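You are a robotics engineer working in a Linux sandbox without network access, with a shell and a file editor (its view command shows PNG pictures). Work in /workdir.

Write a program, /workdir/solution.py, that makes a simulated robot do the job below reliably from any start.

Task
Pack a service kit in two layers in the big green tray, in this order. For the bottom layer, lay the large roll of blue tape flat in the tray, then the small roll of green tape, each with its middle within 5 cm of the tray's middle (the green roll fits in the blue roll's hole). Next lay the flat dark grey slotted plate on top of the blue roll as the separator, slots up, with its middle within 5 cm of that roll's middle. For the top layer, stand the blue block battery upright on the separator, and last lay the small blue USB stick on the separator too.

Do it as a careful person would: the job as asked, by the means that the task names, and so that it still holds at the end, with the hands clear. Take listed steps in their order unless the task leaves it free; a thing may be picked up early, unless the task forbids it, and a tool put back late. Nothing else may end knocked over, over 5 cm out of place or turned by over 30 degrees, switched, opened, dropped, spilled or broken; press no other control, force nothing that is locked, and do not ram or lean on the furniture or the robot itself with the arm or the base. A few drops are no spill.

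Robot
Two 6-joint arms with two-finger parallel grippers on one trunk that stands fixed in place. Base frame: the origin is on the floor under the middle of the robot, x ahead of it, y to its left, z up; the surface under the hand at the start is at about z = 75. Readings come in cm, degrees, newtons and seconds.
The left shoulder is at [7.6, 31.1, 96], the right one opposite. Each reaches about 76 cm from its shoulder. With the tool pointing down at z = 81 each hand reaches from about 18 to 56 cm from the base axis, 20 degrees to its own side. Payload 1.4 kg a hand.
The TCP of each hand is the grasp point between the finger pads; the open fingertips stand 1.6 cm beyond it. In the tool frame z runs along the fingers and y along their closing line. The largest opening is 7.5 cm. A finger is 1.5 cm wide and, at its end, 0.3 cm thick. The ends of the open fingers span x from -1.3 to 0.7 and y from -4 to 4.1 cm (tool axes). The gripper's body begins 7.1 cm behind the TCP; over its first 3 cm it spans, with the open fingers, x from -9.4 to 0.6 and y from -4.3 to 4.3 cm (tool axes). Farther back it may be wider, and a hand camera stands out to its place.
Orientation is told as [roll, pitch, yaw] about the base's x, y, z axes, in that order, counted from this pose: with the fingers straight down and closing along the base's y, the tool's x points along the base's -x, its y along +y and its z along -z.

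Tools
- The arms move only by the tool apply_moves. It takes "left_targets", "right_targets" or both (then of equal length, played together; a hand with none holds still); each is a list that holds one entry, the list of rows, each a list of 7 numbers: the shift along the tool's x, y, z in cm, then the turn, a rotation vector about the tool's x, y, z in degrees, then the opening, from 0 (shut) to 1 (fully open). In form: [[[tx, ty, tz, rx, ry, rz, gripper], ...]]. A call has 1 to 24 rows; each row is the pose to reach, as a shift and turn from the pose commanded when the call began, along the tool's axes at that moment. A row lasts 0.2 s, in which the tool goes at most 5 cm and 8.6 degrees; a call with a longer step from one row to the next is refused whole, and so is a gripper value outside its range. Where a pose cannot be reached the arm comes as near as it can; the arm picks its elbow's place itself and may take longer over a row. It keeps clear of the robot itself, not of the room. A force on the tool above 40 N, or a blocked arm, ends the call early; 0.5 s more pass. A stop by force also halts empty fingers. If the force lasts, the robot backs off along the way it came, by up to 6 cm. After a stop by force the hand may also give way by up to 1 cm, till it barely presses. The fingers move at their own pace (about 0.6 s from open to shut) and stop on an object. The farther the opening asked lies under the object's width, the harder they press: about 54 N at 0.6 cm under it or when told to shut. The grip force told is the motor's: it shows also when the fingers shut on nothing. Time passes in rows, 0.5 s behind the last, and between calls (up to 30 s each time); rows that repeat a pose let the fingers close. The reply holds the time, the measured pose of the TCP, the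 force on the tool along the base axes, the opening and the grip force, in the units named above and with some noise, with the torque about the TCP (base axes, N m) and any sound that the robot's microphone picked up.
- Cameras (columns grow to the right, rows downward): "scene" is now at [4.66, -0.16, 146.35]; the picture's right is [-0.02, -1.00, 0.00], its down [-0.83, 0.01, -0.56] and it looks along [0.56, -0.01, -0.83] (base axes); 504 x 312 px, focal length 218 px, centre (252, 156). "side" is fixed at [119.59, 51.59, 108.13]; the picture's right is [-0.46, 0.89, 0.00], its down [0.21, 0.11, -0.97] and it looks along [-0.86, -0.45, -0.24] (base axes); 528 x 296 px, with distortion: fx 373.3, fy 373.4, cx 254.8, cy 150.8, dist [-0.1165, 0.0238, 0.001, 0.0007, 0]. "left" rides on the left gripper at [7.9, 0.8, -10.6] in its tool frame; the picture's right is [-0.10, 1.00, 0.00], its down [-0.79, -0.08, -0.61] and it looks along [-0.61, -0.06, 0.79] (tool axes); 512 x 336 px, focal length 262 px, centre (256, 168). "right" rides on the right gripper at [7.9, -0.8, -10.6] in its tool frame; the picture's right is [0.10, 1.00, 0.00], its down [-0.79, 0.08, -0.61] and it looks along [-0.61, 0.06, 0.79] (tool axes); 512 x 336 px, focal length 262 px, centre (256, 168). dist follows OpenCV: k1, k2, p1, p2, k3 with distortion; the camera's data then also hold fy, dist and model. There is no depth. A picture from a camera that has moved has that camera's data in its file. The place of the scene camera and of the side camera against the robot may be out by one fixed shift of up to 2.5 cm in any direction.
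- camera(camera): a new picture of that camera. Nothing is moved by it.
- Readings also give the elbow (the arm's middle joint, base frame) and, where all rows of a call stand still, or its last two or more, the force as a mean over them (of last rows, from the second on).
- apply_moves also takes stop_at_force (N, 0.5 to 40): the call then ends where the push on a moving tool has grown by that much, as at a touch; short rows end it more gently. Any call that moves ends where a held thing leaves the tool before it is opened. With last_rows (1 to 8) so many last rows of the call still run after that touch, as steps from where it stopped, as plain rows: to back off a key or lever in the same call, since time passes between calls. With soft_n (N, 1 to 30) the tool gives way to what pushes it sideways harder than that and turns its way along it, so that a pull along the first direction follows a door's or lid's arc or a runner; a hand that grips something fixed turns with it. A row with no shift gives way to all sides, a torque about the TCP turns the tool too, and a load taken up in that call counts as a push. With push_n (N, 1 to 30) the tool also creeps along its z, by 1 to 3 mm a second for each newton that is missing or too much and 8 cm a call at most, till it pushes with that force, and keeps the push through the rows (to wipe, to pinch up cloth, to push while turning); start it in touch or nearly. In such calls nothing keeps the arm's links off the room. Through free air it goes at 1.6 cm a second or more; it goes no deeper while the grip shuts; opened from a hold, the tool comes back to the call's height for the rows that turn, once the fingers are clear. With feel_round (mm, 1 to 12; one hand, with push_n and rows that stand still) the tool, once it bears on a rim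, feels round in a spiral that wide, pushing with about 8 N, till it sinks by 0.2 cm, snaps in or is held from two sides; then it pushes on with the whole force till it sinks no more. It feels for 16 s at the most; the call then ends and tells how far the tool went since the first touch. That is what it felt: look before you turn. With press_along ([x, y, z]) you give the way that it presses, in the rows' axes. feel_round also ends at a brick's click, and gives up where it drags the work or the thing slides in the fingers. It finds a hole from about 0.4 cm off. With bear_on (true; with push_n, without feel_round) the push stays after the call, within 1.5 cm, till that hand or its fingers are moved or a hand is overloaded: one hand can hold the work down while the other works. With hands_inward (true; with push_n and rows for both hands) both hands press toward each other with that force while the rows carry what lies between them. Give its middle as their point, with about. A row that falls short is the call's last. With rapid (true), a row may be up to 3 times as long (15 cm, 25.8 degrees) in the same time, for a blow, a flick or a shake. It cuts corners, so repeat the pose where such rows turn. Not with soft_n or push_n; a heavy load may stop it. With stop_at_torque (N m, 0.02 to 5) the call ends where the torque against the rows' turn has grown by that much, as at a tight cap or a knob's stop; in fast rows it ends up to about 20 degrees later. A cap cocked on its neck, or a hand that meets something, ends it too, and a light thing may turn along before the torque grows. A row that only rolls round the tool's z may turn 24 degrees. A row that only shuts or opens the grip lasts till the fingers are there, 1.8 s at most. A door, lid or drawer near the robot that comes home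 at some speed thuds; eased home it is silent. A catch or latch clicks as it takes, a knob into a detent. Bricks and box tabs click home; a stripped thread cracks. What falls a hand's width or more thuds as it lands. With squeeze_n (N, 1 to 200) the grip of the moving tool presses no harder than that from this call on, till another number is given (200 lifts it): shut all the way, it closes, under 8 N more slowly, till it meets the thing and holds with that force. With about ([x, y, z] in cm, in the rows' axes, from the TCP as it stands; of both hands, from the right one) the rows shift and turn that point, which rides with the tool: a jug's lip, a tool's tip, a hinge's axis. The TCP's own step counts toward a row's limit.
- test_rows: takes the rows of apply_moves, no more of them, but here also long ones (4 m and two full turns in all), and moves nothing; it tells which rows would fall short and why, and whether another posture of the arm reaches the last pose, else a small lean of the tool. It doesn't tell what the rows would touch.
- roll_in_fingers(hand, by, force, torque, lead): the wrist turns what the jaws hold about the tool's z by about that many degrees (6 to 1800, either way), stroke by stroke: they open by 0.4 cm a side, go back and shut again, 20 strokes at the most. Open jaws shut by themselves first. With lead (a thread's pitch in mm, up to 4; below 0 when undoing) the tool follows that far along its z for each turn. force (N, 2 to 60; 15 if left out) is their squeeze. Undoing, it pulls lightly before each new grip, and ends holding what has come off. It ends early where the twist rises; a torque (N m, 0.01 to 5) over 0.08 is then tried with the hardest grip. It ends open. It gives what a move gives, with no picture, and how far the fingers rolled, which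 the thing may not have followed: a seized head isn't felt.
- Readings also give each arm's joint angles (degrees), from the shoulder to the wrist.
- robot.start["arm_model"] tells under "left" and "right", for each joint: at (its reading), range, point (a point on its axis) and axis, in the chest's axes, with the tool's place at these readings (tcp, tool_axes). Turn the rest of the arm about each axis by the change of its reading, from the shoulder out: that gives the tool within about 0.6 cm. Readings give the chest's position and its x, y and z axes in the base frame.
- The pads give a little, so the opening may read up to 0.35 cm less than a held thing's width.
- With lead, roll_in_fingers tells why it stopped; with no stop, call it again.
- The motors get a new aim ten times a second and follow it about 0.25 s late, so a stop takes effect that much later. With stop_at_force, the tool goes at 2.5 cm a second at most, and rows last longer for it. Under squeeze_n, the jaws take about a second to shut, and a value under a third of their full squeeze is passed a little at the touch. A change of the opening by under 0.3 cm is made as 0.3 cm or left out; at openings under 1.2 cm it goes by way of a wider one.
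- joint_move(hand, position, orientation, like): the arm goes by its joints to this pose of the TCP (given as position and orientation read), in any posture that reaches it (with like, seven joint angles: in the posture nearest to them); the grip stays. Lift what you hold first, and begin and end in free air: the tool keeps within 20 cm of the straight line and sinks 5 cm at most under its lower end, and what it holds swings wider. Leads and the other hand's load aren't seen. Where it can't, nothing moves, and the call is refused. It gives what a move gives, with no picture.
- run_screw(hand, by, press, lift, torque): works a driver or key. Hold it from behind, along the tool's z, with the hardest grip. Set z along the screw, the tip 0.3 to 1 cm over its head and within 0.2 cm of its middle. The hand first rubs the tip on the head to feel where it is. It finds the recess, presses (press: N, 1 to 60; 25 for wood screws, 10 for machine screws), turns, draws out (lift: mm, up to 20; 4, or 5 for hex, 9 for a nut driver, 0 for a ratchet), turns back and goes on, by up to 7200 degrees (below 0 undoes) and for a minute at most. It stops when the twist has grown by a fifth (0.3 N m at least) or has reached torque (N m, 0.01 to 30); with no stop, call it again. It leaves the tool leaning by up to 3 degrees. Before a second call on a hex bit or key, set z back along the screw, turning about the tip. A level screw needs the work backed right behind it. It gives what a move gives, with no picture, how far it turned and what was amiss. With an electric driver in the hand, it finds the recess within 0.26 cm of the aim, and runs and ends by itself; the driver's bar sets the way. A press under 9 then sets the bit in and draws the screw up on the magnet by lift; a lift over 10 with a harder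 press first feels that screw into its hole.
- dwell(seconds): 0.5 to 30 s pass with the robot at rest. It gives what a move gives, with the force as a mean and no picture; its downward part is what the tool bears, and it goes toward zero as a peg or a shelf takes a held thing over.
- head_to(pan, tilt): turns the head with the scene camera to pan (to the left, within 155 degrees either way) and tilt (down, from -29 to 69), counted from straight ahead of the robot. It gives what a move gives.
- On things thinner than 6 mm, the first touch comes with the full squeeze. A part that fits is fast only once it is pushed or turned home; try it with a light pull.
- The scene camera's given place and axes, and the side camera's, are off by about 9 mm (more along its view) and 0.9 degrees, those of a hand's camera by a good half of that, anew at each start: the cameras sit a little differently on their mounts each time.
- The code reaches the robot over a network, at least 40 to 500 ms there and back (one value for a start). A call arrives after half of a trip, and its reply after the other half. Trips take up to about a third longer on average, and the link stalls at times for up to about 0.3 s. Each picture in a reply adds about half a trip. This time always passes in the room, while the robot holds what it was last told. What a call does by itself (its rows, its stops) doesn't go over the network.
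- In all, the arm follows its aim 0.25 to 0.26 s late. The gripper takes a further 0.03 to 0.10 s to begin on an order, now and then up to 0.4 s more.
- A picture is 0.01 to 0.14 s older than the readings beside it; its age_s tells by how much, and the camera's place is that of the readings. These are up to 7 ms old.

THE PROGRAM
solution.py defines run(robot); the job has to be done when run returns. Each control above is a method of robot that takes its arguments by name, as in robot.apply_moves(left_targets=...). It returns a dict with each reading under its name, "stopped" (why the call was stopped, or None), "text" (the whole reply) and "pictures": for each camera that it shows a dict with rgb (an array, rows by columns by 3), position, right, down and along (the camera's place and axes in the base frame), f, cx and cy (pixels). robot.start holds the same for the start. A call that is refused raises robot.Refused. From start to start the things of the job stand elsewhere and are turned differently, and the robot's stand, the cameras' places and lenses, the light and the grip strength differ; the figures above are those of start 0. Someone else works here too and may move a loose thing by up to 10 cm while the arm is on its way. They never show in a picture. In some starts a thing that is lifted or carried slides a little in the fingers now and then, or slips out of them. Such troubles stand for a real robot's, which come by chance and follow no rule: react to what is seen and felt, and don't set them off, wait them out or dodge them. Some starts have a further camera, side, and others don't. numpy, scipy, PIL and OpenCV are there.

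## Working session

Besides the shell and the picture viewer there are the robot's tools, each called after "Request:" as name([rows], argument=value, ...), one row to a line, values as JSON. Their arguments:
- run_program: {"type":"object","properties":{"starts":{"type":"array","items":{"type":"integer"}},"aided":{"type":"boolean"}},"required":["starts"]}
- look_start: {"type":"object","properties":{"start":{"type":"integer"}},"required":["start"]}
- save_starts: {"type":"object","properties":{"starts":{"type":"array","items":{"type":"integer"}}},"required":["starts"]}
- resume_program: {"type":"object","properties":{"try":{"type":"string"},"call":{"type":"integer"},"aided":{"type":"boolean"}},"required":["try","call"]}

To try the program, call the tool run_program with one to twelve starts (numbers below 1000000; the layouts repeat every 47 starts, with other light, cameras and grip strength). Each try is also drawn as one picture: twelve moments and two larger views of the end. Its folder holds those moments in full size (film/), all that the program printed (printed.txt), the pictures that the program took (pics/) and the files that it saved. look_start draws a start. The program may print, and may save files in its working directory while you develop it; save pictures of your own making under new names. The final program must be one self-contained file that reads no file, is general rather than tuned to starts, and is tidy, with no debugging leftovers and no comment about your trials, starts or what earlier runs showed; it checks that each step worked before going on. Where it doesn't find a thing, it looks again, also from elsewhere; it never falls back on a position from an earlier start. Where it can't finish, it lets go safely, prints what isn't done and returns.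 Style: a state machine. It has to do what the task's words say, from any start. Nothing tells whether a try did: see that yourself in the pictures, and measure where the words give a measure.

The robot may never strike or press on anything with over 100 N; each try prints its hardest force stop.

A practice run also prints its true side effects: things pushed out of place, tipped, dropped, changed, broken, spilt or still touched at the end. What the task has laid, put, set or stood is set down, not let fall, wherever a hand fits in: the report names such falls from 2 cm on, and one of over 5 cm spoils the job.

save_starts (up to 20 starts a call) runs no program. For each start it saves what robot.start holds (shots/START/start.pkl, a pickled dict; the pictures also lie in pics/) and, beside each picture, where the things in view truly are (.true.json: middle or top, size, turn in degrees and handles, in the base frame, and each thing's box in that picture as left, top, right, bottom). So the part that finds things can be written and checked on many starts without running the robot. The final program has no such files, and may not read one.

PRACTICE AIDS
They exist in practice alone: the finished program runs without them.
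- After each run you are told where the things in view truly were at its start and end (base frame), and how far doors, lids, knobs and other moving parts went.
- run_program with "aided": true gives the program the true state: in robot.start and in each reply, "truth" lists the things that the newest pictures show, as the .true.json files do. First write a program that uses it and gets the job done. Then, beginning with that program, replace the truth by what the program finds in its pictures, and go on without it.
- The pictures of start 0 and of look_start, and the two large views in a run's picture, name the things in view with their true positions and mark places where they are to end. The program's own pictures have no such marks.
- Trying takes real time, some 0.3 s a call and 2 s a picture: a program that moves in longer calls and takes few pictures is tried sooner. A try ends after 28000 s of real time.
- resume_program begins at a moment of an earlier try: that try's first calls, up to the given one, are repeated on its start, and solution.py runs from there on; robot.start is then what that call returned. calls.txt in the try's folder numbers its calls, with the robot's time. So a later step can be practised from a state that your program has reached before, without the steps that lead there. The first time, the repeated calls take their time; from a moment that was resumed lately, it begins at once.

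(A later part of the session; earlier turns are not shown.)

```bash
cd /workdir && cat src/g_job.py
```

```text
# -------------------------------------------------------------------------------- state machine

MOST_ATTEMPTS = 14  # for each thing
AWKWARD = 5  # the cost of a move from which on other ways are weighed
CRAMPED = 11  # and from which on the tray has to give way
NUMERICAL_TROUBLES = ValueError, IndexError, cv2.error  # what a picture without anything to go by may cause


class State(Enum):
    SURVEY = auto()
    INSPECT = auto()
    PLAN = auto()
    MAKE_ROOM = auto()
    TUG = auto()
    GRASP = auto()
    CARRY = auto()
    SET_DOWN = auto()
    VERIFY = auto()
    RECOVER = auto()
    FINISH = auto()
    DONE = auto()


class Job:
    """Each state is a method of the same name that returns the next state or raises a Setback."""

    def __init__(self, robot):
        self.robot = robot
        self.arms = [Arm(robot, side) for side in MIRROR]
        self.head = Head(robot, self.arms)
        self.bench = Bench()
        self.arm, self.thing = self.arms[0], self.bench.kit[0]
        self.spots = []  # poses at which the thing is still to be looked for
        self.moves = []  # the move under way, and those to fall back on with the thing in hand
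        self.stroke = None  # the tug under way
        self.held = None  # the thing's pose in the tool frame while it is gripped

    def run(self):
        state = State.SURVEY
        while state is not State.DONE:
            try:
                state = getattr(self, state.name.lower())()
            except (Setback, self.robot.Refused, *NUMERICAL_TROUBLES) as trouble:
                print(f"{self.thing.name}, {state.name.lower()}: {trouble}")
                state = State.DONE if state is State.FINISH else State.RECOVER
        for thing in self.bench.kit:
            if not thing.packed:
                print(f"Not done: the {thing.name} is not packed.")

    def survey(self):
        """With the arms aside, check the tray and what is in it, and find likely places of the next thing."""
        bench = self.bench
        self.thing.attempts += 1
        if self.thing.attempts > MOST_ATTEMPTS + 3 * self.thing.packed:
            return State.FINISH
        self.park(*self.arms)
        view = self.find_tray()
        for thing in [bench.plate] if bench.plate.packed else [bench.blue, bench.green, bench.plate]:
            pose = bench.search(view, thing, *((thing.pose, 14, STRICT) if thing.packed else (*WORK_AREA, LENIENT)))
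            if pose is not None and (not thing.packed or apart(pose, thing.pose) > 2.5):
                thing.pose, thing.packed = pose, False
        bench.note_clutter(view)
        for thing in bench.kit:
            thing.packed = thing.packed and bench.in_place(thing)
            if not thing.packed:
                self.thing, self.spots = thing, bench.spots(view, thing)
                return State.INSPECT
        return State.FINISH

    def inspect(self):
        """Measure the thing from close by at the next likely place."""
        if len(self.spots) == 0:
            self.thing.attempts += 3
            raise Setback("it is not to be found")
        bench, thing, spot, self.spots = self.bench, self.thing, self.spots[0], self.spots[1:]
        self.take_arm(self.arm_for(spot))
        view = self.look_at(spot)
        if not bench.locate(view, thing, spot, 15):
            searched = np.where(bench.in_sight(view, thing, self.spots), 12, 1.5 + thing.shape.half.max())
            thing.pose, self.spots = None, self.spots[apart(self.spots, spot) > searched]
            return State.INSPECT
        if apart(thing.pose, spot) > 4 and not bench.locate(self.look_at(thing.pose), thing, thing.pose, 4):
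            return State.INSPECT
        if not self.head.aligned:
            self.align_head()
        bench.overview.hide(thing.corners(0.5))
        thing.packed = bench.in_place(thing)
        return State.SURVEY if thing.packed else State.PLAN

    def plan(self):
        """Choose the arm and its move; a thing that is awkward to grip on the bench is freed first."""
        bench, thing = self.bench, self.thing
        choice = plan_move(bench, self.arm, thing)
        if not choice or choice.cost > AWKWARD:
            choice = cheapest(*(plan_move(bench, arm, thing) for arm in self.arms))
        on_bench = bench.floor(thing, thing.pose[None, :3, 3])[0] == BENCH
        if not choice or choice.cost > AWKWARD and on_bench and not thing.set_down:
            choice = cheapest(choice, *(plan_tug(bench, self.arm, thing, way) for way in circle(12)))
        by_tray = on_bench and bench.tray.distance(thing.corners()).min() < 6
        if (not choice or choice.cost > CRAMPED) and by_tray and not bench.tray.tried:
            self.stroke = plan_room(bench, self.arm, thing)
            if self.stroke:
                return State.MAKE_ROOM
        if not choice:
            thing.set_down = bench.in_place(replace(thing, set_down=True))  # if it has slipped into its place, it stays
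            raise Setback("there is no way to get at it")
        if isinstance(choice, Stroke):
            self.stroke = choice
            return State.TUG
        self.moves = [choice, choice, replace(choice, place=thing.pose, base=None)]
        if choice.arm is not self.arm:
            self.take_arm(choice.arm)
            bench.locate(self.look_at(thing.pose), copy(thing), thing.pose, 4)
        return State.GRASP

    def make_room(self):
        """Take the tray by its wall and slide it a little. This is done once at most."""
        arm, stroke = self.arm, self.stroke
        arm.opening = TRAY.opening
        arm.travel(shift(z=3) @ stroke.start, self.bench.safe_height)
        arm.settle(stroke.start, tolerance=0.25)
        self.bench.tray.tried.append(stroke.start)
        arm.grip(0)
        if abs(arm.width - TRAY.wall) > 0.55:
            raise Setback("the fingers did not get hold of the tray")
        arm.haul(stroke.drag[:3, 3], step=0.4)
        arm.trace([arm.reading], pace=1.0)
        arm.grip(TRAY.opening)
        return State.SURVEY

    def tug(self):
        """Drag a thing that is hard to grip where it lies."""
        arm, thing, stroke = self.arm, self.thing, self.stroke
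        thing.tried.append(stroke.start)
        planned, arm.opening = thing.pose, 0.0
        self.hover(shift(z=3) @ stroke.start)
        start = shift(*(thing.pose - planned)[:3, 3]) @ stroke.start
        arm.settle(shift(z=1) @ start, tolerance=0.2)
        if arm.touch_down(start) > 1:
            raise Setback("the fingers do not get down to it")
        eased = shift(z=0.7) @ arm.aim  # so that the fingertips barely press on the bench
        arm.trace([eased, stroke.drag @ eased], pace=0.6)
        thing.pose = stroke.drag @ thing.pose
        return State.SURVEY

    def grasp(self):
        arm, thing, grip = self.arm, self.thing, self.moves[0].grip
        thing.tried.append(thing.pose @ grip.approach)
        arm.opening = grip.opening
        self.hover(shift(z=grip.depth + 1.8) @ thing.pose @ grip.approach)
        goal = thing.pose @ grip.approach
        arm.settle(shift(z=grip.depth + 0.7) @ goal, tolerance=0.25)
        if thing.shape.thin:
            arm.settle(shift(z=0.5) @ goal, tolerance=0.2)
            arm.touch_down(goal, beyond=0.0 if self.bench.plate in self.bench.under(thing) else 1.2)
        else:
            arm.settle(goal, tolerance=0.2)
        arm.grip(0)
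        if abs(arm.width - grip.width) > 0.9:
            raise Setback("the fingers did not get hold of it")
        self.held = inverse(shift(z=arm.tool[2, 3] - goal[2, 3]) @ thing.pose @ grip.hold) @ thing.pose
        thing.pose, thing.handled = None, True
        for later in self.bench.kit[self.bench.kit.index(thing):]:
            later.set_down = False
        return State.CARRY

    def carry(self):
        above = shift(z=self.rim_height() + 2.8) @ self.moves[0].goal @ inverse(self.held)
        self.arm.travel(above, self.bench.safe_height, apply(self.held, self.thing.shape.hull))
        return State.SET_DOWN

    def set_down(self):
        for above, base_in_view in ((1.2, True), (0.6, False)):
            goal = self.sight_place(base_in_view)
            self.arm.settle(shift(z=self.rim_height() + above) @ goal)
        if abs(self.arm.touch_down(goal)) > 1.1:
            raise Setback("it does not come to rest at the height of its place")
        self.let_go()
        return State.VERIFY

    def verify(self):
        """Look whether the thing lies as it should, and whether the others of its layer still do."""
        bench, thing = self.bench, self.thing
        view = self.look_at(thing.pose)
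        layer = bench.kit[:2] if thing in bench.kit[:2] else bench.kit[2:]
        for other in layer:
            if other is thing or other.packed and self.moves[0].base:
                before = other.pose
                found = bench.locate(view, other, before, 8)
                other.packed = found and apart(other.pose, before) < 1.2 and bench.in_place(other)
        if self.moves[0].base and not thing.packed:
            raise Setback("it is not seen to lie as it should")
        return State.SURVEY

    def recover(self):
        """Go on with a thing that is still in hand; else let go or note where it fell, and begin anew."""
        bench, arm, thing = self.bench, self.arm, self.thing
        if self.held is None:
            if arm.opening == 0 and arm.width > 0.15:
                arm.grip(arm.width + thing.shape.release)
            return State.SURVEY
        arm.pause()
        if arm.width < 0.6:
            thing.pose, self.held = bench.below(thing, arm.tool @ self.held), None
            return State.SURVEY
        self.moves = self.moves[1:]
        if self.moves:
            return State.CARRY
        try:
            arm.touch_down(bench.below(thing, arm.tool @ self.held) @ inverse(self.held))
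        finally:
            self.let_go()
        return State.SURVEY

    def finish(self):
        self.park(*self.arms)
        return State.DONE

    def arm_for(self, pose):
        """The arm at work if a place is in easy reach of it, else the nearer one."""
        return min(self.arms, key=lambda arm: (max(length(pose[:3, 3] - arm.base), 60), arm is not self.arm))

    def park(self, *arms):
        for arm in arms:
            if length((arm.tool - arm.rest)[:3, 3]) > 4:
                arm.travel(arm.rest, self.bench.safe_height)

    def take_arm(self, arm):
        self.arm = arm
        self.park(*(other for other in self.arms if other is not arm))

    def look_at(self, pose):
        """A view of the thing at some pose, from another side with each attempt."""
        arm, swing = self.arm, (0, 45, -45)[self.thing.attempts % 3]
        arm.travel(plan_look(self.bench, arm, self.thing, pose, swing), self.bench.safe_height)
        if arm.opening < FULL_OPENING:
            arm.grip(FULL_OPENING)
        return arm.view()

    def hover(self, tool):
        """Go to a pose just over the thing and measure it once more from there."""
        self.arm.travel(tool, self.bench.safe_height)
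        if not self.bench.confirm(self.arm.view(), self.thing):
            raise Setback("it is no longer where it was")

    def rim_height(self):
        """How far the held thing has to be let down inside another."""
        return 2 * BLUE_ROLL.half[2] if self.thing is self.bench.green and self.moves[0].base else 0.0

    def sight_place(self, base_in_view):
        """Measure how the thing sits in the hand and where its base is; gives the tool's goal."""
        bench, arm, shape, move = self.bench, self.arm, self.thing.shape, self.moves[0]
        view = arm.view()
        if arm.width < 0.6:
            raise Setback("it has slipped out")
        expected = arm.tool @ self.held
        trials = [(expected, GRIPPED, 0)] + [(shift(z=-0.7 * steps) @ expected, SLID, 0.1) for steps in range(5)]
        found = best_fit(view, shape, trials, IN_HAND, calibrate=False)
        if found:
            self.held = inverse(arm.tool) @ found.pose
        view.hide(apply(arm.tool @ self.held, shape.hull), 4)
        if move.base and self.thing not in (bench.blue, bench.plate):
            before = move.base.pose
            bench.hide_walls(view, before)
            found = bench.locate(view, move.base, before, 12)
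            if base_in_view and not found or apart(move.base.pose, before) > 2.5:
                raise Setback(f"the {move.base.name} is not where it was")
        room_for_finger = 0.42 * np.sign(self.held[1, 3]) * (self.rim_height() > 0)
        return move.goal @ inverse(self.held) @ shift(y=room_for_finger)

    def let_go(self):
        arm, thing = self.arm, self.thing
        thing.pose, thing.set_down, self.held = arm.tool @ self.held, True, None
        if thing is self.bench.stick:  # the fingertips are level with its underside and would catch as they open
            arm.haul(0.3 * Z, step=0.25)
        arm.grip(arm.width + thing.shape.release)
        clear = arm.raised(arm.tool, arm.outline(arm.width), thing.corners()[:, 2].max() + 1.5)
        arm.trace([shift(*(clear - arm.tool)[:3, 3]) @ arm.aim], pace=1.0)

    def find_tray(self):
        """Gives a view from the head with the tray in it. What is packed goes along if it has moved."""
        bench, before = self.bench, self.bench.tray.pose
        for pan in (0, 20, -20):
            view = self.head.view(pan)
            if bench.locate(view, bench.tray, WORK_AREA[0] if before is None else before, 40, count=12):
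                break
        else:
            raise Setback("the tray is not to be seen")
        for thing in bench.known():
            if thing.packed and apart(carried := bench.tray.pose @ inverse(before) @ thing.pose, thing.pose) > 1:
                thing.pose = carried
        return view

    def align_head(self):
        """Correct the head camera's place by the thing that a hand's camera has just measured."""
        seen = copy(self.thing)
        if seen.shape.large and self.bench.locate(self.head.view(), seen, seen.pose, 6):
            error = (self.thing.pose - seen.pose)[:3, 3] * [1, 1, 0]
            self.head.align(error)
            self.bench.overview.camera = shift(*error) @ self.bench.overview.camera
            for thing in self.bench.known(self.thing):
                thing.pose = thing.pose if thing.packed else shift(*error) @ thing.pose


def run(robot):
    Job(robot).run()
```

```bash
cd /workdir && cat src/e_arm.py src/f_plan.py
```

```text
# ------------------------------------------------------------------------------------ the robot

class Setback(Exception):
    """A step did not work out."""


class Arm:
    """One arm with its gripper and camera.

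    Poses that go in and out are true ones. The readings differ from them by offsets of the
    joints, which the camera's pictures reveal bit by bit.
    """

    def __init__(self, robot, side):
        self.robot, self.side, self.base = robot, side, ARM_BASE[side]
        mirror = MIRROR[side]
        self.rest = shift(26, -42 * mirror, 100) @ hand_pose(-25 * mirror, 0)
        self.calibration = Calibration(spread=[0.3, 0.3, 0.5, 2.2, 1.2, 2.2, 0.15],
                                       drift=[0, 0, 0, 0.35, 0.45, 0.1, 0.3])
        self.zeroed = jacobian(side, shift(42, -30 * mirror, 85) @ DOWN)[3:]
        mount = shift(7.95, -0.79 * mirror, -10.63) @ turn(Z, 90 - 5.6 * mirror) @ turn(X, -37.75)
        self.note(robot.start)
        self.aim, self.opening = self.reading, FULL_OPENING
        view = View(robot.start["pictures"][side], mount, Calibration([0.4, 0.4, 0.4, 0.5, 0.5, 0.5]))
        self.mount = fit(view, Fingers(self.width), np.eye(4), np.zeros(6)).camera
        self.gains = white_balance(robot.start["pictures"][side])
        self.camera_body = np.vstack([np.linspace([1, 0, -12], [7, 0, -11], 6),
                                      apply(self.mount, box_points([1.2, 1.2, 1.2], (3, 3, 3)) - Z)])

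    def note(self, reply):
        self.reading = shift(*reply[f"{self.side}_position"])
        self.reading[:3, :3] = Rotation.from_euler("xyz", reply[f"{self.side}_orientation"], degrees=True).as_matrix()
        self.reading = self.reading @ DOWN
        self.width = reply[f"{self.side}_grip_width"]
        self.elbow = np.array(reply[f"{self.side}_elbow"])
        self.upward_force = reply[f"{self.side}_wrist_force"][2]

    def offsets(self):
        """The joints' offsets, and the shift with which the readings are right ahead of the arm."""
        joints, sag = np.split(self.calibration.errors, [6])
        return joints, shift(*(sag * Z - self.zeroed @ joints))

    def stretch(self, tools):
        """The way in which the arm stretches out, the reach left over and how much of it that shift takes.

        The straighter the elbow is, the more the tool truly stays behind along that way.
        """
        joints, reach = joints_for(self.side, tools)
        outward = turn(Z, MIRROR[self.side] * joints[..., 0])[..., :3, 0]
        return outward.T, reach, abs(outward @ self.offsets()[1][:3, 3] - 0.4) + 1e-6

    def true_pose(self, joints):
        """True tool poses for joint readings."""
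        offsets, moved = self.offsets()
        tools = tool_at(self.side, joints + offsets)
        outward, reach, taken = self.stretch(tools)
        return shift(*-outward * taken ** 2 / np.maximum(4 * reach, 2 * taken)) @ moved @ tools

    @property
    def tool(self):
        return self.true_pose(joints_for(self.side, self.reading)[0])

    def joints(self, tools):
        """Joint readings for true tool poses, and the reach that is left over."""
        offsets, moved = self.offsets()
        tools = inverse(moved) @ tools
        outward, reach, taken = self.stretch(tools)
        spare = np.maximum(reach, taken)
        joints, _ = joints_for(self.side, shift(*outward * (spare - np.sqrt(spare ** 2 - taken ** 2)) / 2) @ tools)
        return joints - offsets, reach - np.maximum(taken - 0.4, 0)

    def slack(self, tools):
        """Roughly how far tool poses lie inside what the arm can reach."""
        joints, reach = self.joints(tools)
        to_limit = np.minimum(joints - JOINT_RANGE[:, 0], JOINT_RANGE[:, 1] - joints).min(-1)
        return np.minimum(reach, to_limit / 4)

    def check_reach(self, tool):
        if self.slack(tool) < -0.4:
            raise Setback(f"the {self.side} arm does not reach there")

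    def outline(self, opening):
        """Points on fingers, gripper and camera in the tool frame, for one opening or a stack."""
        line = np.vstack([np.linspace(*ends, 4) for rim in (FINGER_FRONT, FINGER_BACK) for ends in zip(rim, rim[1:])])
        fingers = [finger_points(line, opening, sign) for sign in (-1, 1)]
        rigid = np.vstack([GRIPPER_BODY, self.camera_body])
        return np.concatenate(fingers + [np.broadcast_to(rigid, np.shape(opening) + rigid.shape)], -2)

    def pause(self):
        """Wait till the arm has stopped swaying."""
        self.note(self.robot.dwell(seconds=0.8))

    def view(self):
        self.pause()
        tool = self.tool
        effect = np.c_[jacobian(self.side, self.reading), np.eye(6)[:, 5]]
        effect[3:, :6] -= self.zeroed
        picture = self.robot.camera(camera=self.side)["pictures"][self.side]
        view = View(picture, tool @ self.mount, self.calibration, effect, tool[:3, 3])
        view.rgb *= self.gains
        for sign in (-1, 1):
            view.hide(apply(tool, finger_points(np.vstack([FINGER_FRONT, FINGER_BACK]), self.width, sign)))
        view.hide(apply(tool, box_points([5, 6, 0.5]) + [-4.4, 0, -7.1]))
        return view

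    def follow(self, aims):
        """Send poses, given as the readings count them, as rows."""
        for first in range(0, len(aims), 24):
            part = aims[first:first + 24]
            steps = [difference(np.eye(4), inverse(self.aim) @ aim) for aim in part]
            rows = [[*step[3:].tolist(), *step[:3].tolist(), float(self.opening / FULL_OPENING)] for step in steps]
            reply = self.robot.apply_moves(**{f"{self.side}_targets": [rows]})
            self.note(reply)
            self.aim = self.reading if reply["stopped"] or "out of reach" in reply["text"] else part[-1]
            miss = difference(self.reading, part[-1])
            if reply["stopped"] or length(miss[:3]) > 10 or length(miss[3:]) > 4.5:
                raise Setback(reply["stopped"] or f"the {self.side} arm does not follow its aim")

    def trace(self, aims, pace):
        """Go along a path of aims, starting and ending gently, by up to pace cm a row."""
        aims = np.concatenate([self.aim[None], aims])
        steps = np.array([difference(*pair) for pair in zip(aims, aims[1:])])
        rows = np.cumsum(np.r_[0, np.maximum(length(steps[:, 3:]), length(steps[:, :3]) / 2) / pace + 1e-6])
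        progress = np.sin(np.linspace(0, np.pi / 2, 2 + int(rows[-1] * np.pi / 2))[1:]) ** 2
        marks = np.interp(progress * rows[-1], rows, np.arange(len(aims))) - 1e-9
        self.follow([nudge(steps[int(k)] * (k % 1), aims[int(k), :3, 3]) @ aims[int(k)] for k in marks] + [aims[-1]])

    def glide(self, tools, pace=2.0):
        """Go straight to a pose, or through a stack of poses."""
        self.trace(tool_at(self.side, self.joints(tools.reshape(-1, 4, 4))[0]), pace)

    def raised(self, tools, points, height):
        """Tool poses lifted till some points of theirs are at a height, and drawn in to stay in reach."""
        tools = shift(z=np.maximum(height - apply(tools, points)[..., 2].min(-1), 0)) @ tools
        inward = unit((self.base - tools[..., :3, 3]) * [1, 1, 0])
        return shift(*(inward.T * 1.1 * np.maximum(1 - self.joints(tools)[1], 0))) @ tools

    def travel(self, goal, height, cargo=np.empty((0, 3))):
        """Rise, swing over by the joints with hand and cargo above a height, and go down to a pose."""
        self.check_reach(goal)
        points = np.vstack([self.outline(self.width), cargo])
        rise, drop = (self.raised(end, points, height - np.array([7, 5, 2.5, 0])) for end in (self.tool, goal))
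        if rise[-1, 2, 3] > self.tool[2, 3] + 0.5:
            self.glide(rise[rise[:, 2, 3] > self.tool[2, 3] + 0.5])
        way = self.true_pose(np.linspace(*self.joints(np.array([rise[-1], drop[-1]]))[0], 16))
        self.glide(self.raised(way[1:], points, height), pace=3.8)
        if drop[-1, 2, 3] > goal[2, 3]:
            self.glide(np.array([*drop[drop[:, 2, 3] > goal[2, 3] + 0.5][::-1], goal]))

    def settle(self, goal, tolerance=0.12):
        """Bring the tool to a pose nearby by aiming beyond it as far as the soft joints fall short."""
        self.check_reach(goal)
        for attempt in range(5):
            miss = difference(self.tool, goal)
            if length(miss[3:] * [1, 1, 0.6]) < tolerance and length(miss[:3]) < 1.2:
                break
            aim = nudge(miss * (0.8 if attempt else 1), self.aim[:3, 3]) @ self.aim
            beyond = aim[:3, 3] - self.reading[:3, 3] - miss[3:]
            self.trace((shift(*(np.clip(beyond, -1.8, 1.8) - beyond)) @ aim)[None], pace=1.0)
        if length((goal - self.tool)[:3, 3] * [1, 1, 0.7]) > 0.9:
            raise Setback(f"the {self.side} hand is held up")

    def touch_down(self, goal, beyond=1.2):
        """Lower the tool along the vertical through a pose till it bears on something; tells how far above it.

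        Unless the force shows it plainly, it has to stall for longer than a sticking joint would make it.
        """
        heights, free_force = [self.tool[2, 3] - goal[2, 3]], self.upward_force
        while heights[-1] > -beyond:
            aside = np.clip(0.4 * (goal - self.tool)[:2, 3], -0.08, 0.08)
            self.follow([shift(*aside, -0.2) @ self.aim])
            heights.append(self.tool[2, 3] - goal[2, 3])
            patience = 5 if heights[-1] < min(heights[0] - 0.15, 0.8) else 9
            stalled = len(heights) > patience and heights[-patience - 1] - heights[-1] < 0.03 * patience
            if stalled or self.upward_force > free_force + 10 and heights[-2] - heights[-1] < 0.08:
                break
        return heights[-1]

    def haul(self, way, step):
        """Lead the aim on step by step till the tool has gone some way against friction."""
        start = self.reading
        for _ in range(20):
            self.follow([shift(*unit(way) * part) @ self.aim for part in (step / 2, step)])
            if (self.reading - start)[:3, 3] @ unit(way) > length(way) - 0.75 * step:
                break

    def grip(self, opening):
        self.opening = min(opening, FULL_OPENING)
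        self.follow([self.aim] * 4)


class Head:
    def __init__(self, robot, arms):
        self.robot, self.arms = robot, arms
        self.calibration = Calibration([0.7, 0.7, 0.7, 1.5, 1.5, 1.5])
        self.gains = white_balance(robot.start["pictures"]["scene"])
        self.pan, self.aligned = None, False

    def align(self, error):
        """Shift the camera by its last unknown error, and keep it there."""
        errors = self.calibration.errors + np.r_[0, 0, 0, error]
        self.calibration = Calibration(np.full(6, 0.01))
        self.calibration.errors, self.aligned = errors, True

    def view(self, pan=0):
        if pan != self.pan:
            self.robot.head_to(pan=pan, tilt=54)
            self.pan = pan
        picture = self.robot.camera(camera="scene")["pictures"]["scene"]
        camera = np.eye(4)
        camera[:3] = np.transpose([picture[key] for key in ("right", "down", "along", "position")])
        view = View(picture, nudge(self.calibration.errors, camera[:3, 3]) @ camera, self.calibration)
        view.rgb *= self.gains
        for arm in self.arms:
            wrist = apply(arm.tool, [[-FINGER_OFFSET, 0, -8], [-FINGER_OFFSET, 0, -HAND_LINK - WRIST_LINK]])
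            joints = np.vstack([wrist, arm.elbow, arm.base])
            for link in zip(joints, joints[1:]):
                view.hide(np.vstack([end + box_points([3, 3, 3]) for end in link]))
            for part in np.split(apply(arm.tool, arm.outline(arm.width)), [-len(arm.camera_body)]):
                view.hide(part)
        return view


# ------------------------------------------------------------------------------------- planning

@dataclass
class Move:
    arm: Arm
    grip: Grips
    place: np.ndarray  # where the thing goes, in its base's frame if it has one
    base: Thing
    cost: float

    @property
    def goal(self):
        return self.base.pose @ self.place if self.base else self.place


@dataclass
class Stroke:
    start: np.ndarray  # the tool's pose
    drag: np.ndarray  # the shift that it makes from there
    cost: float


def cheapest(*choices):
    return min(filter(None, choices), key=lambda choice: choice.cost, default=None)


def tool_costs(bench, arm, tools, openings, thing, *supports):
    """How awkward each tool pose is; infinite where it's out of reach or the hand would bump.

    The hand may touch the thing, and the fingertips also its supports.
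    """
    slack = np.minimum(arm.slack(tools), arm.slack(shift(z=9) @ tools) + 1.2)
    costs, fine = np.full(len(tools), np.inf), slack > 0.5
    tools, outline = tools[fine], arm.outline(np.broadcast_to(openings, fine.shape)[fine])
    points, tips = apply(tools, outline), outline[..., 2] > -3
    room = np.minimum(bench.distance(points, thing), points[..., 2] - BENCH - 0.5)
    room[tips] = bench.distance(points[tips], thing, *supports)
    sure = (room - 0.05 * length(outline)).min(1)
    cramped = np.where(room.min(1) > 0.25, np.maximum(1.7 - sure, 0) ** 2 + 8 * np.maximum(0.4 - sure, 0), np.inf)
    wrist = abs(arm.joints(tools)[0][:, 4:] - [90, 0])
    strained = np.maximum(1.5 - slack[fine], 0) + (wrist / 150 + np.maximum(wrist - [30, 75], 0) ** 2 / 400).sum(1)
    line_of_sight = apply(tools, np.linspace(arm.mount[:3, 3], FINGERTIP * Z, 14))
    blind = (bench.distance(line_of_sight, thing, *supports) < 0.2).any(1)
    costs[fine] = cramped + strained + 1.5 * blind + np.sqrt(bench.in_clutter(points).sum(1))
    return costs


def repeat_costs(thing, tools):
    """Costs that keep tool poses from being tried on a thing over and over."""
    return sum(1.5 * (abs(tools - tried) < [0.25, 0.25, 0.25, 2.5]).all((1, 2)) for tried in thing.tried)


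def best_pairing(bench, arm, thing, grips, places, place_costs, base):
    """The handiest of all moves that some grips and places make, or None."""
    grips = grips[(tilt(places[:1, None] @ grips.hold) > 112).any(0)][:250]
    grip, place = grid(np.arange(len(grips.cost)), np.arange(len(places))).astype(int)
    tools = places[place] @ grips.hold[grip]
    costs = grips.cost[grip] + np.broadcast_to(place_costs, len(places))[place]
    chosen = np.argsort(costs + 3 * np.maximum(1.5 - arm.slack(tools), 0))[:3000]
    grip, place = grip[chosen], place[chosen]
    openings = np.minimum(grips[grip].width + thing.shape.release, FULL_OPENING)
    costs = costs[chosen] + tool_costs(bench, arm, tools[chosen], openings, thing, base, bench.green)
    if not np.isfinite(costs).any():
        return None
    best = costs.argmin()
    frame = base.pose if base else np.eye(4)
    return Move(arm, grips[grip[best]], inverse(frame) @ places[place[best]], base, costs[best])


def plan_move(bench, arm, thing):
    """The handiest move into the kit, or to a spare place if that saves much trouble, or None."""
    grips = thing.shape.grips(thing.pose)
    tools = thing.pose @ grips.approach
    grips.cost += tool_costs(bench, arm, tools, grips.opening, thing, *bench.under(thing)) + repeat_costs(thing, tools)
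    grips = grips[np.argsort(grips.cost)[:np.isfinite(grips.cost).sum()]]
    grips = grips[np.sort(np.unique(grips.hold.round(2), axis=0, return_index=True)[1])]
    move = best_pairing(bench, arm, thing, grips, *bench.places(thing), thing.base)
    for attitude, detour in zip(thing.shape.stopovers, np.array([4, 8, 8]) + 6 * thing.set_down):
        if not move or move.cost > grips.cost[0] + detour:
            places, costs = bench.spare_places(arm, thing, attitude)
            move = cheapest(move, best_pairing(bench, arm, thing, grips, places, costs + detour, None))
    return move


def plan_tug(bench, arm, thing, way):
    """The handiest stroke in which the shut fingertips drag a thing one way, or None.

    Its cost includes that of the move which is possible afterwards.
    """
    aside, lean, roll = grid(np.arange(-45, 46, 15), np.arange(0, 66, 5), np.arange(-90, 91, 30))
    hands = hand_pose(bearing(thing.pose[:3, 3] - arm.base) + aside, lean) @ turn(Z, roll) @ shift(z=-FINGERTIP)
    solid = apply(thing.pose, thing.shape.solid)
    ray = solid[length(solid - arm.base).argmin()] - np.outer(np.arange(0, 25, 0.2), way)
    x, y, _ = ray[(thing.distance(ray + np.arange(-10, 10, 0.5)[:, None, None] * Z).min(0) > 0.9).argmax()]
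    starts = shift(x, y, thing.corners()[:, 2].min() + 0.5) @ hands
    drags = shift(*np.outer(way, np.linspace(0, 5.5, 4)))
    costs = np.max([tool_costs(bench, arm, drag @ starts, 0.0, thing) for drag in drags], 0) / 2
    costs += repeat_costs(thing, starts) + lean / 100
    moved = replace(thing, pose=drags[-1] @ thing.pose)
    outline = apply(moved.pose, thing.shape.hull)
    if not np.isfinite(costs).any() or bench.distance(outline, thing).min() < 0.5:
        return None
    later = plan_move(bench, arm, moved)
    costs += later.cost if later else length(moved.pose[:3, 3] - arm.base) / 5
    costs += np.ptp(outline[:, 2]) + 4 * thing.shape.large + 2 * bench.in_clutter(outline + Z).any()
    return Stroke(starts[costs.argmin()], drags[-1], costs.min())


def plan_room(bench, arm, thing):
    """The handiest stroke that slides the tray 3 cm away from a thing beside it, or None."""
    tray = bench.tray.pose
    away = 3 * unit((tray - thing.pose)[:3, 3] * [1, 1, 0])
    grips = TRAY.grips(tray)
    starts, drag = tray @ grips.approach, shift(*away)
    costs = grips.cost + tool_costs(bench, arm, starts, grips.opening, None)
    costs += abs(np.cross((starts - tray)[:, :3, 3], away)[:, 2]) / 12
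    costs[arm.slack(drag @ starts) < 1] = np.inf
    return Stroke(starts[costs.argmin()], drag, costs.min()) if np.isfinite(costs).any() else None


def plan_look(bench, arm, thing, pose, swing=0.0):
    """A tool pose from which the hand's camera has a free view of a thing at some pose."""
    target = pose[:3, 3]
    aside, lean, higher = grid(np.arange(-90, 91, 15), np.arange(-10, 46, 5), (0, 3, 6))
    turns = hand_pose(bearing(target - arm.base) + aside, lean)
    rays = turns[:, :3, :3] @ unit(np.array([-0.42, 0, 1]))
    eyes = target + rays / rays[:, 2:] * (17 + 0.9 * thing.shape.half.max() + higher[:, None])
    tools = shift(*(eyes - turns[:, :3, :3] @ arm.mount[:3, 3]).T) @ turns
    points = apply(tools, arm.outline(FULL_OPENING))
    too_low = np.maximum(bench.safe_height + 1.5 - points[..., 2].min(1), 2 - bench.distance(points).min(1))
    costs = (abs(aside - swing) / 45 + abs(lean - 10) / 15 + higher / 4 + 8 * bench.hidden(thing, pose, eyes)
             + 20 * np.maximum(too_low, 0) + 20 * np.maximum(0.8 - arm.slack(tools), 0))
    return arm.raised(tools[costs.argmin()], arm.outline(FULL_OPENING), bench.safe_height)
```

```bash
cd /workdir && cat src/a_geometry.py src/b_vision.py
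```

```text
"""Pack a service kit in two layers in the green tray.

Every thing is found roughly by its colour and then measured by fitting its edges in a hand
camera's picture. A planner picks the grip and the way by the arm's reach and by what stands
around. A state machine (Job) takes each thing in turn through

    SURVEY -> INSPECT -> PLAN -> GRASP -> CARRY -> SET_DOWN -> VERIFY.

A thing that can't be gripped where it lies is freed first (TUG, MAKE_ROOM), and any step that
doesn't work out leads to RECOVER and from there to another attempt.
Lengths are in cm and angles in degrees; a pose is a 4 x 4 matrix.
"""
from copy import copy
from dataclasses import dataclass, field, replace
from enum import Enum, auto
from itertools import product, takewhile

import cv2
import numpy as np
from scipy.linalg import block_diag
from scipy.spatial.transform import Rotation

# ------------------------------------------------------------------------------------ geometry

X, Y, Z = np.eye(3)
BENCH = 75.0
DOWN = np.diag([-1.0, 1.0, -1.0, 1.0])


def turn(axis, degrees):
    """Pose (or stack of poses) that turns about an axis through the origin."""
    vector = np.radians(degrees)[..., None] * np.asarray(axis, float)
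    result = np.tile(np.eye(4), vector.shape[:-1] + (1, 1))
    result[..., :3, :3] = Rotation.from_rotvec(vector).as_matrix()
    return result


def shift(x=0.0, y=0.0, z=0.0):
    """Pose (or stack of poses) that only shifts."""
    vector = np.stack(np.broadcast_arrays(x, y, z), -1)
    result = np.tile(np.eye(4), vector.shape[:-1] + (1, 1))
    result[..., :3, 3] = vector
    return result


def inverse(pose):
    return np.linalg.inv(pose)


def apply(pose, points):
    """Points (n x 3) carried by a pose or by each of a stack of poses."""
    return np.asarray(points, float) @ np.swapaxes(pose[..., :3, :3], -1, -2) + pose[..., None, :3, 3]


def nudge(change, pivot):
    """Pose that turns by change[:3] (a rotation vector) about a pivot, then shifts by change[3:]."""
    return shift(*(pivot + change[3:])) @ turn(change[:3], 1.0) @ shift(*-pivot)


def difference(start, end):
    """Rotation vector and shift, in the outer frame's axes, that lead from one pose to another."""
    rotation = Rotation.from_matrix(end[:3, :3] @ start[:3, :3].T).as_rotvec(degrees=True)
    return np.r_[rotation, end[:3, 3] - start[:3, 3]]


def length(vectors):
    return np.linalg.norm(vectors, axis=-1)


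def unit(vectors):
    return vectors / np.maximum(length(vectors), 1e-9)[..., None]


def bearing(vectors):
    return np.degrees(np.arctan2(vectors[..., 1], vectors[..., 0]))


def wrap(degrees, period=360.0):
    return (degrees + period / 2) % period - period / 2


def tilt(pose):
    """Angle between the pose's z and the vertical."""
    return np.degrees(np.arccos(np.clip(pose[..., 2, 2], -1, 1)))


def upright_axis(pose):
    """The one of a pose's own axes, with its sign, that points up the most."""
    axis = np.eye(3)[abs(pose[2, :3]).argmax()]
    return axis * np.sign(axis @ pose[2, :3])


def levelled(pose):
    """A pose turned so that its most upright axis is vertical."""
    rotation, _ = Rotation.align_vectors([Z], [pose[:3, :3] @ upright_axis(pose)])
    return nudge(np.r_[rotation.as_rotvec(degrees=True), 0, 0, 0], pose[:3, 3]) @ pose


def apart(first, second):
    """Level distance between two poses."""
    return length(first[..., :2, 3] - second[..., :2, 3])


def grid(*ranges):
    """All combinations of some ranges, as one array for each range."""
    return np.array(np.meshgrid(*ranges, indexing="ij"), float).reshape(len(ranges), -1)


def box_points(half, counts=(2, 2, 2)):
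    return grid(*(np.linspace(-size, size, count) for size, count in zip(half, counts))).T


def box_frame(half, counts):
    """Points along the edges of a box."""
    points = box_points(half, counts)
    return points[np.isclose(abs(points), half).sum(1) > 1]


def circle(count):
    return turn(Z, np.arange(count) * 360 / count)[:, :3, 0]


def outside(excess):
    """Signed distance from a box, given how far points lie beyond its faces along each axis."""
    return length(np.maximum(excess, 0)) + np.minimum(excess.max(-1), 0)


def hand_pose(heading, lean):
    """Tool orientation with a level closing line whose fingers lean from down towards a heading."""
    return turn(Z, heading) @ turn(-Y, lean) @ DOWN


# ---------------------------------------------------------------------------------- kinematics

MIRROR = {"left": -1.0, "right": 1.0}
ARM_BASE = {"left": np.array([6.0, 30.0, 96.0]), "right": np.array([6.0, -30.0, 96.0])}
JOINT_RANGE = np.array([[-100, 75], [-88, 118], [2, 160], [-88, 88], [2, 178], [-118, 118]])
SHOULDER_OFFSET, UPPER_ARM, FOREARM, ELBOW_OFFSET = 2.0, 26.4, 25.22, 13.76
WRIST_LINK, HAND_LINK, FINGER_OFFSET = 7.39, 16.64, 4.4


def joints_for(side, tools):
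    """Joint angles for tool poses, and the reach that is left over (below 0: out of reach)."""
    mirror = MIRROR[side]
    x, y, z, place = (tools[..., :3, k] for k in range(4))
    wrist = place - HAND_LINK * z - FINGER_OFFSET * x - ARM_BASE[side]
    outward = unit(wrist * [1, 1, 0])
    pitch = np.arctan2((z * outward).sum(-1), z[..., 2]) % (2 * np.pi)
    far = (wrist * outward).sum(-1) - SHOULDER_OFFSET - WRIST_LINK * np.sin(pitch)
    high = wrist[..., 2] - WRIST_LINK * np.cos(pitch)
    cosine = (far ** 2 + high ** 2 - UPPER_ARM ** 2 - FOREARM ** 2) / (2 * UPPER_ARM * FOREARM)
    bend = np.arccos(np.clip(cosine, -1, 1))
    shoulder = np.arctan2(far, high) - np.arctan2(FOREARM * np.sin(bend), UPPER_ARM + FOREARM * np.cos(bend))
    elbow = bend + np.radians(ELBOW_OFFSET)
    hinge = np.sin(pitch)[..., None] * Z - np.cos(pitch)[..., None] * outward
    sideways = np.arcsin(np.clip((z * np.cross(Z, outward)).sum(-1), -1, 1))
    roll = np.arctan2((hinge * y).sum(-1), -(hinge * x).sum(-1))
    angles = [mirror * np.radians(bearing(wrist)), shoulder, elbow, pitch - shoulder - elbow,
              np.pi / 2 - mirror * sideways, mirror * roll]
    return np.degrees(np.stack(angles, -1)), UPPER_ARM + FOREARM - np.hypot(far, high)


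def tool_at(side, joints):
    """Tool poses for joint angles."""
    mirror = MIRROR[side]
    base, shoulder, elbow, pitch, sideways, roll = np.moveaxis(joints, -1, 0)
    return (shift(*ARM_BASE[side]) @ turn(Z, mirror * base) @ shift(x=SHOULDER_OFFSET)
            @ turn(Y, shoulder) @ shift(z=UPPER_ARM) @ turn(Y, elbow - ELBOW_OFFSET) @ shift(z=FOREARM)
            @ turn(Y, pitch + ELBOW_OFFSET) @ shift(z=WRIST_LINK) @ turn(X, mirror * (sideways - 90))
            @ turn(Z, mirror * roll) @ shift(FINGER_OFFSET, 0, HAND_LINK))


def jacobian(side, tool):
    """Turn and shift of the tool for one degree of each joint."""
    joints = joints_for(side, tool)[0]
    start = tool_at(side, joints)
    return 10 * np.array([difference(start, moved) for moved in tool_at(side, joints + 0.1 * np.eye(6))]).T


# -------------------------------------------------------------------------------- edge fitting

BRIGHT = np.array([0.3, 0.5, 0.2])
RED = np.array([1.0, 0.0, 0.0])
BLUISH = np.array([0.0, -1.0, 1.0])
YELLOWISH = np.array([0.5, 0.5, -1.0])
GREENISH = np.array([-0.7, 1.0, 0.0])
REACHES = np.array([28, 20, 14, 10, 7, 5, 3, 3, 2])  # how many pixels away an edge is sought, round by round


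class Calibration:
    """What is known of the errors in a camera's told pose: their values and covariance."""

    def __init__(self, spread, drift=0.0):
        self.errors = np.zeros(len(spread))
        self.doubt = np.diag(np.square(spread))
        self.drift = np.eye(len(spread)) * np.square(drift)


class View:
    """A picture with its camera's pose. The effect maps calibration errors to a nudge of it."""

    def __init__(self, picture, camera, calibration, effect=np.eye(6), pivot=None):
        self.rgb = np.array(picture["rgb"], np.float32)
        self.focal = picture["f"]
        self.centre = np.array([picture["cx"], picture["cy"]]) - 0.5
        self.clear = np.ones(self.rgb.shape[:2], np.uint8)
        self.camera, self.calibration, self.effect = camera, calibration, effect
        self.pivot = camera[:3, 3] if pivot is None else pivot
        self.doubt = calibration.doubt + calibration.drift

    def copy(self):
        view = copy(self)
        view.clear = self.clear.copy()
        return view

    def depth(self, points):
        return (points - self.camera[:3, 3]) @ self.camera[:3, 2]

    def project(self, points):
        local = (points - self.camera[:3, 3]) @ self.camera[:3, :3]
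        pixels = local[..., :2] / np.maximum(local[..., 2:], 1e-3) * self.focal + self.centre
        return np.clip(pixels, -2e4, 2e4)

    def colours(self, points):
        """The picture's colours at a stack of sets of points."""
        return sample(self.rgb, self.project(points))

    def covered(self, points, border=2):
        """The pixels that the hull of some points covers."""
        mask, pixels = np.zeros_like(self.clear), self.project(points[self.depth(points) > 0.5])
        if len(pixels):
            hull = cv2.convexHull(pixels.round().astype(np.int32))
            cv2.polylines(cv2.fillConvexPoly(mask, hull, 1), [hull], True, 1, 2 * border)
        return mask > 0

    def hide(self, points, border=2):
        self.clear[self.covered(points, border)] = 0

    def learn(self, result):
        """Take over what a trusted fit tells about the camera."""
        self.camera = result.camera
        self.calibration.errors += result.errors
        self.calibration.doubt = self.doubt = result.doubt


def sample(image, pixels, way=cv2.INTER_LINEAR):
    return cv2.remap(image, np.float32(pixels), None, way)


def edge(points, along, across, colour, width=0.0):
    """Edge samples. Without a width the colour steps up towards across; with one it is a stripe."""
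    columns = [np.broadcast_to(part, points.shape) for part in (points, along, across, colour)]
    return np.hstack(columns + [np.full((len(points), 1), width)])


def straight_edge(start, end, across, colour, width=0.0, spacing=0.8):
    start, end = np.asarray(start, float), np.asarray(end, float)
    count = max(2, int(length(end - start) / spacing + 0.3))
    points = start + (end - start) * ((np.arange(count) + 0.5) / count)[:, None]
    return edge(points, unit(end - start), across, colour, width)


def match_edges(view, edges, pose, reach):
    """Search across each edge sample for its place in the picture.

    Gives for the samples in view: their places, how their pixel offsets grow with a shift of the
    place, the offsets found and whether anything was found.
    """
    points = apply(pose, edges[:, :3])
    pixels = view.project(points)
    along = unit(view.project(points + 0.01 * edges[:, 3:6] @ pose[:3, :3].T) - pixels)
    normal = along[:, ::-1] * [1, -1]
    slope = np.stack([((view.project(points + 0.01 * axis) - pixels) * normal).sum(1) for axis in (X, Y, Z)], 1) * 100
    scale = (slope * (edges[:, 6:9] @ pose[:3, :3].T)).sum(1)
    normal, slope = normal * np.sign(scale)[:, None], slope * np.sign(scale)[:, None]
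    ends = pixels[:, None] + np.array([-2.0, 0.0, 2.0])[:, None] * normal[:, None]
    seen = sample(view.clear, ends, cv2.INTER_NEAREST).all(1) & (view.depth(points) > 2)

    half = np.clip(np.round(abs(scale) * edges[:, 12]), 1, 12).astype(int)[:, None]
    stripe = edges[:, 12:13] > 0
    flank, span = 3, int(2 * reach) + 1
    steps = (np.arange(-span - 16, span + 16) + 0.5) / 2
    lines = pixels[:, None] + steps[:, None] * normal[:, None]
    colours = sum(sample(view.rgb, lines + k * along[:, None]) for k in (-1.2, 0, 1.2)) / 3
    total = np.pad((colours * edges[:, None, 9:12]).sum(2).cumsum(1), ((0, 0), (1, 0)))
    middle = np.tile(np.arange(16, 2 * span + 17), (len(edges), 1))

    def mean(first, last):
        sums = np.take_along_axis(total, middle + last, 1) - np.take_along_axis(total, middle + first, 1)
        return sums / (last - first)

    before, inside, after = mean(-half - flank, -half), mean(-half, half), mean(half, half + flank)
    response = np.where(stripe, inside - (before + after) / 2, mean(0, flank) - mean(-flank, 0))
    response /= colours.mean((1, 2))[:, None] + 10
    open_line = cv2.erode(sample(view.clear, lines, cv2.INTER_NEAREST), np.ones((1, 7), np.uint8))
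    usable = (~stripe | (inside > np.maximum(before, after))) & (np.take_along_axis(open_line, middle, 1) > 0)
    left, peak, right = response[:, :-2], response[:, 1:-1], response[:, 2:]
    offsets = np.arange(1 - span, span) / 2
    merit = peak * ((peak >= left) & (peak > right) & usable[:, 1:-1]) * np.exp(-0.7 * (offsets / reach) ** 2)
    best = np.arange(len(edges)), merit.argmax(1)
    curve = np.maximum(2 * peak[best] - left[best] - right[best], 1e-9)
    offset = offsets[best[1]] + np.clip((right[best] - left[best]) / curve, -1, 1) / 4
    return points[seen], slope[seen], offset[seen], (merit[best] > 0.03)[seen]


@dataclass
class Fit:
    """A shape's pose as a picture shows it, and what follows from it for the camera."""
    pose: np.ndarray
    support: float  # share of the edges in view that lie where they should
    seen: float  # share of the edges that are in view
    camera: np.ndarray
    errors: np.ndarray
    doubt: np.ndarray


@dataclass(frozen=True)
class Standard:
    """The least that a fit has to show. Its merit counts the colours as well as the edges."""
    support: float
    seen: float
    merit: float


STRICT = Standard(support=0.75, seen=0.75, merit=1.1)
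LENIENT = Standard(support=0.65, seen=0.3, merit=0.65)
IN_HAND = Standard(support=0.65, seen=0.15, merit=0.6)


def fit(view, shape, guess, spread, calibrate=True):
    """Fit a shape, and with calibrate also the camera, to the edges in the picture.

    The spread holds the expected errors of the guess: turn and shift along the outer frame's axes.
    """
    count = len(view.doubt)
    prior = block_diag(inverse(view.doubt), np.diag(np.maximum(spread, 1e-3) ** -2.0))
    trial, pose, change = copy(view), guess, np.zeros(count + 6)
    scope = min(1.2 * shape.step, 4 * spread[3] if spread.any() else np.inf)
    widest = max(10, scope * view.focal / view.depth(guess[:3, 3]))
    for reach in REACHES[REACHES <= widest]:
        edges = shape.edges((inverse(pose) @ trial.camera)[:3, 3], reach <= 3)
        if len(edges) == 0:
            return Fit(pose, 0.0, 0.0, view.camera, np.zeros(count), view.doubt)
        points, slope, offset, found = match_edges(trial, edges, pose, reach)
        by_camera, by_shape = (np.c_[np.radians(np.cross(points - pivot, slope)), slope]
                               for pivot in (view.pivot, pose[:3, 3]))
        rows = np.c_[-by_camera @ view.effect * calibrate, by_shape]
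        step = np.zeros(len(change))
        for tolerance in np.geomspace(reach, max(0.7, reach / 5), 5):
            weighted = rows.T * found * 0.7 / (1 + ((offset - rows @ step) / tolerance) ** 2)
            doubt = inverse(weighted @ rows + prior)
            step = doubt @ (weighted @ offset - prior @ change)
        change += step
        trial.camera = nudge(view.effect @ change[:count], view.pivot) @ view.camera
        pose = nudge(change[count:], guess[:3, 3]) @ guess
    support = (found & (abs(offset) < 1 + 0.05 * length(slope))).sum() / max(len(points), 8)
    return Fit(pose, support, len(points) / len(edges), trial.camera, change[:count], doubt[:count, :count])
```

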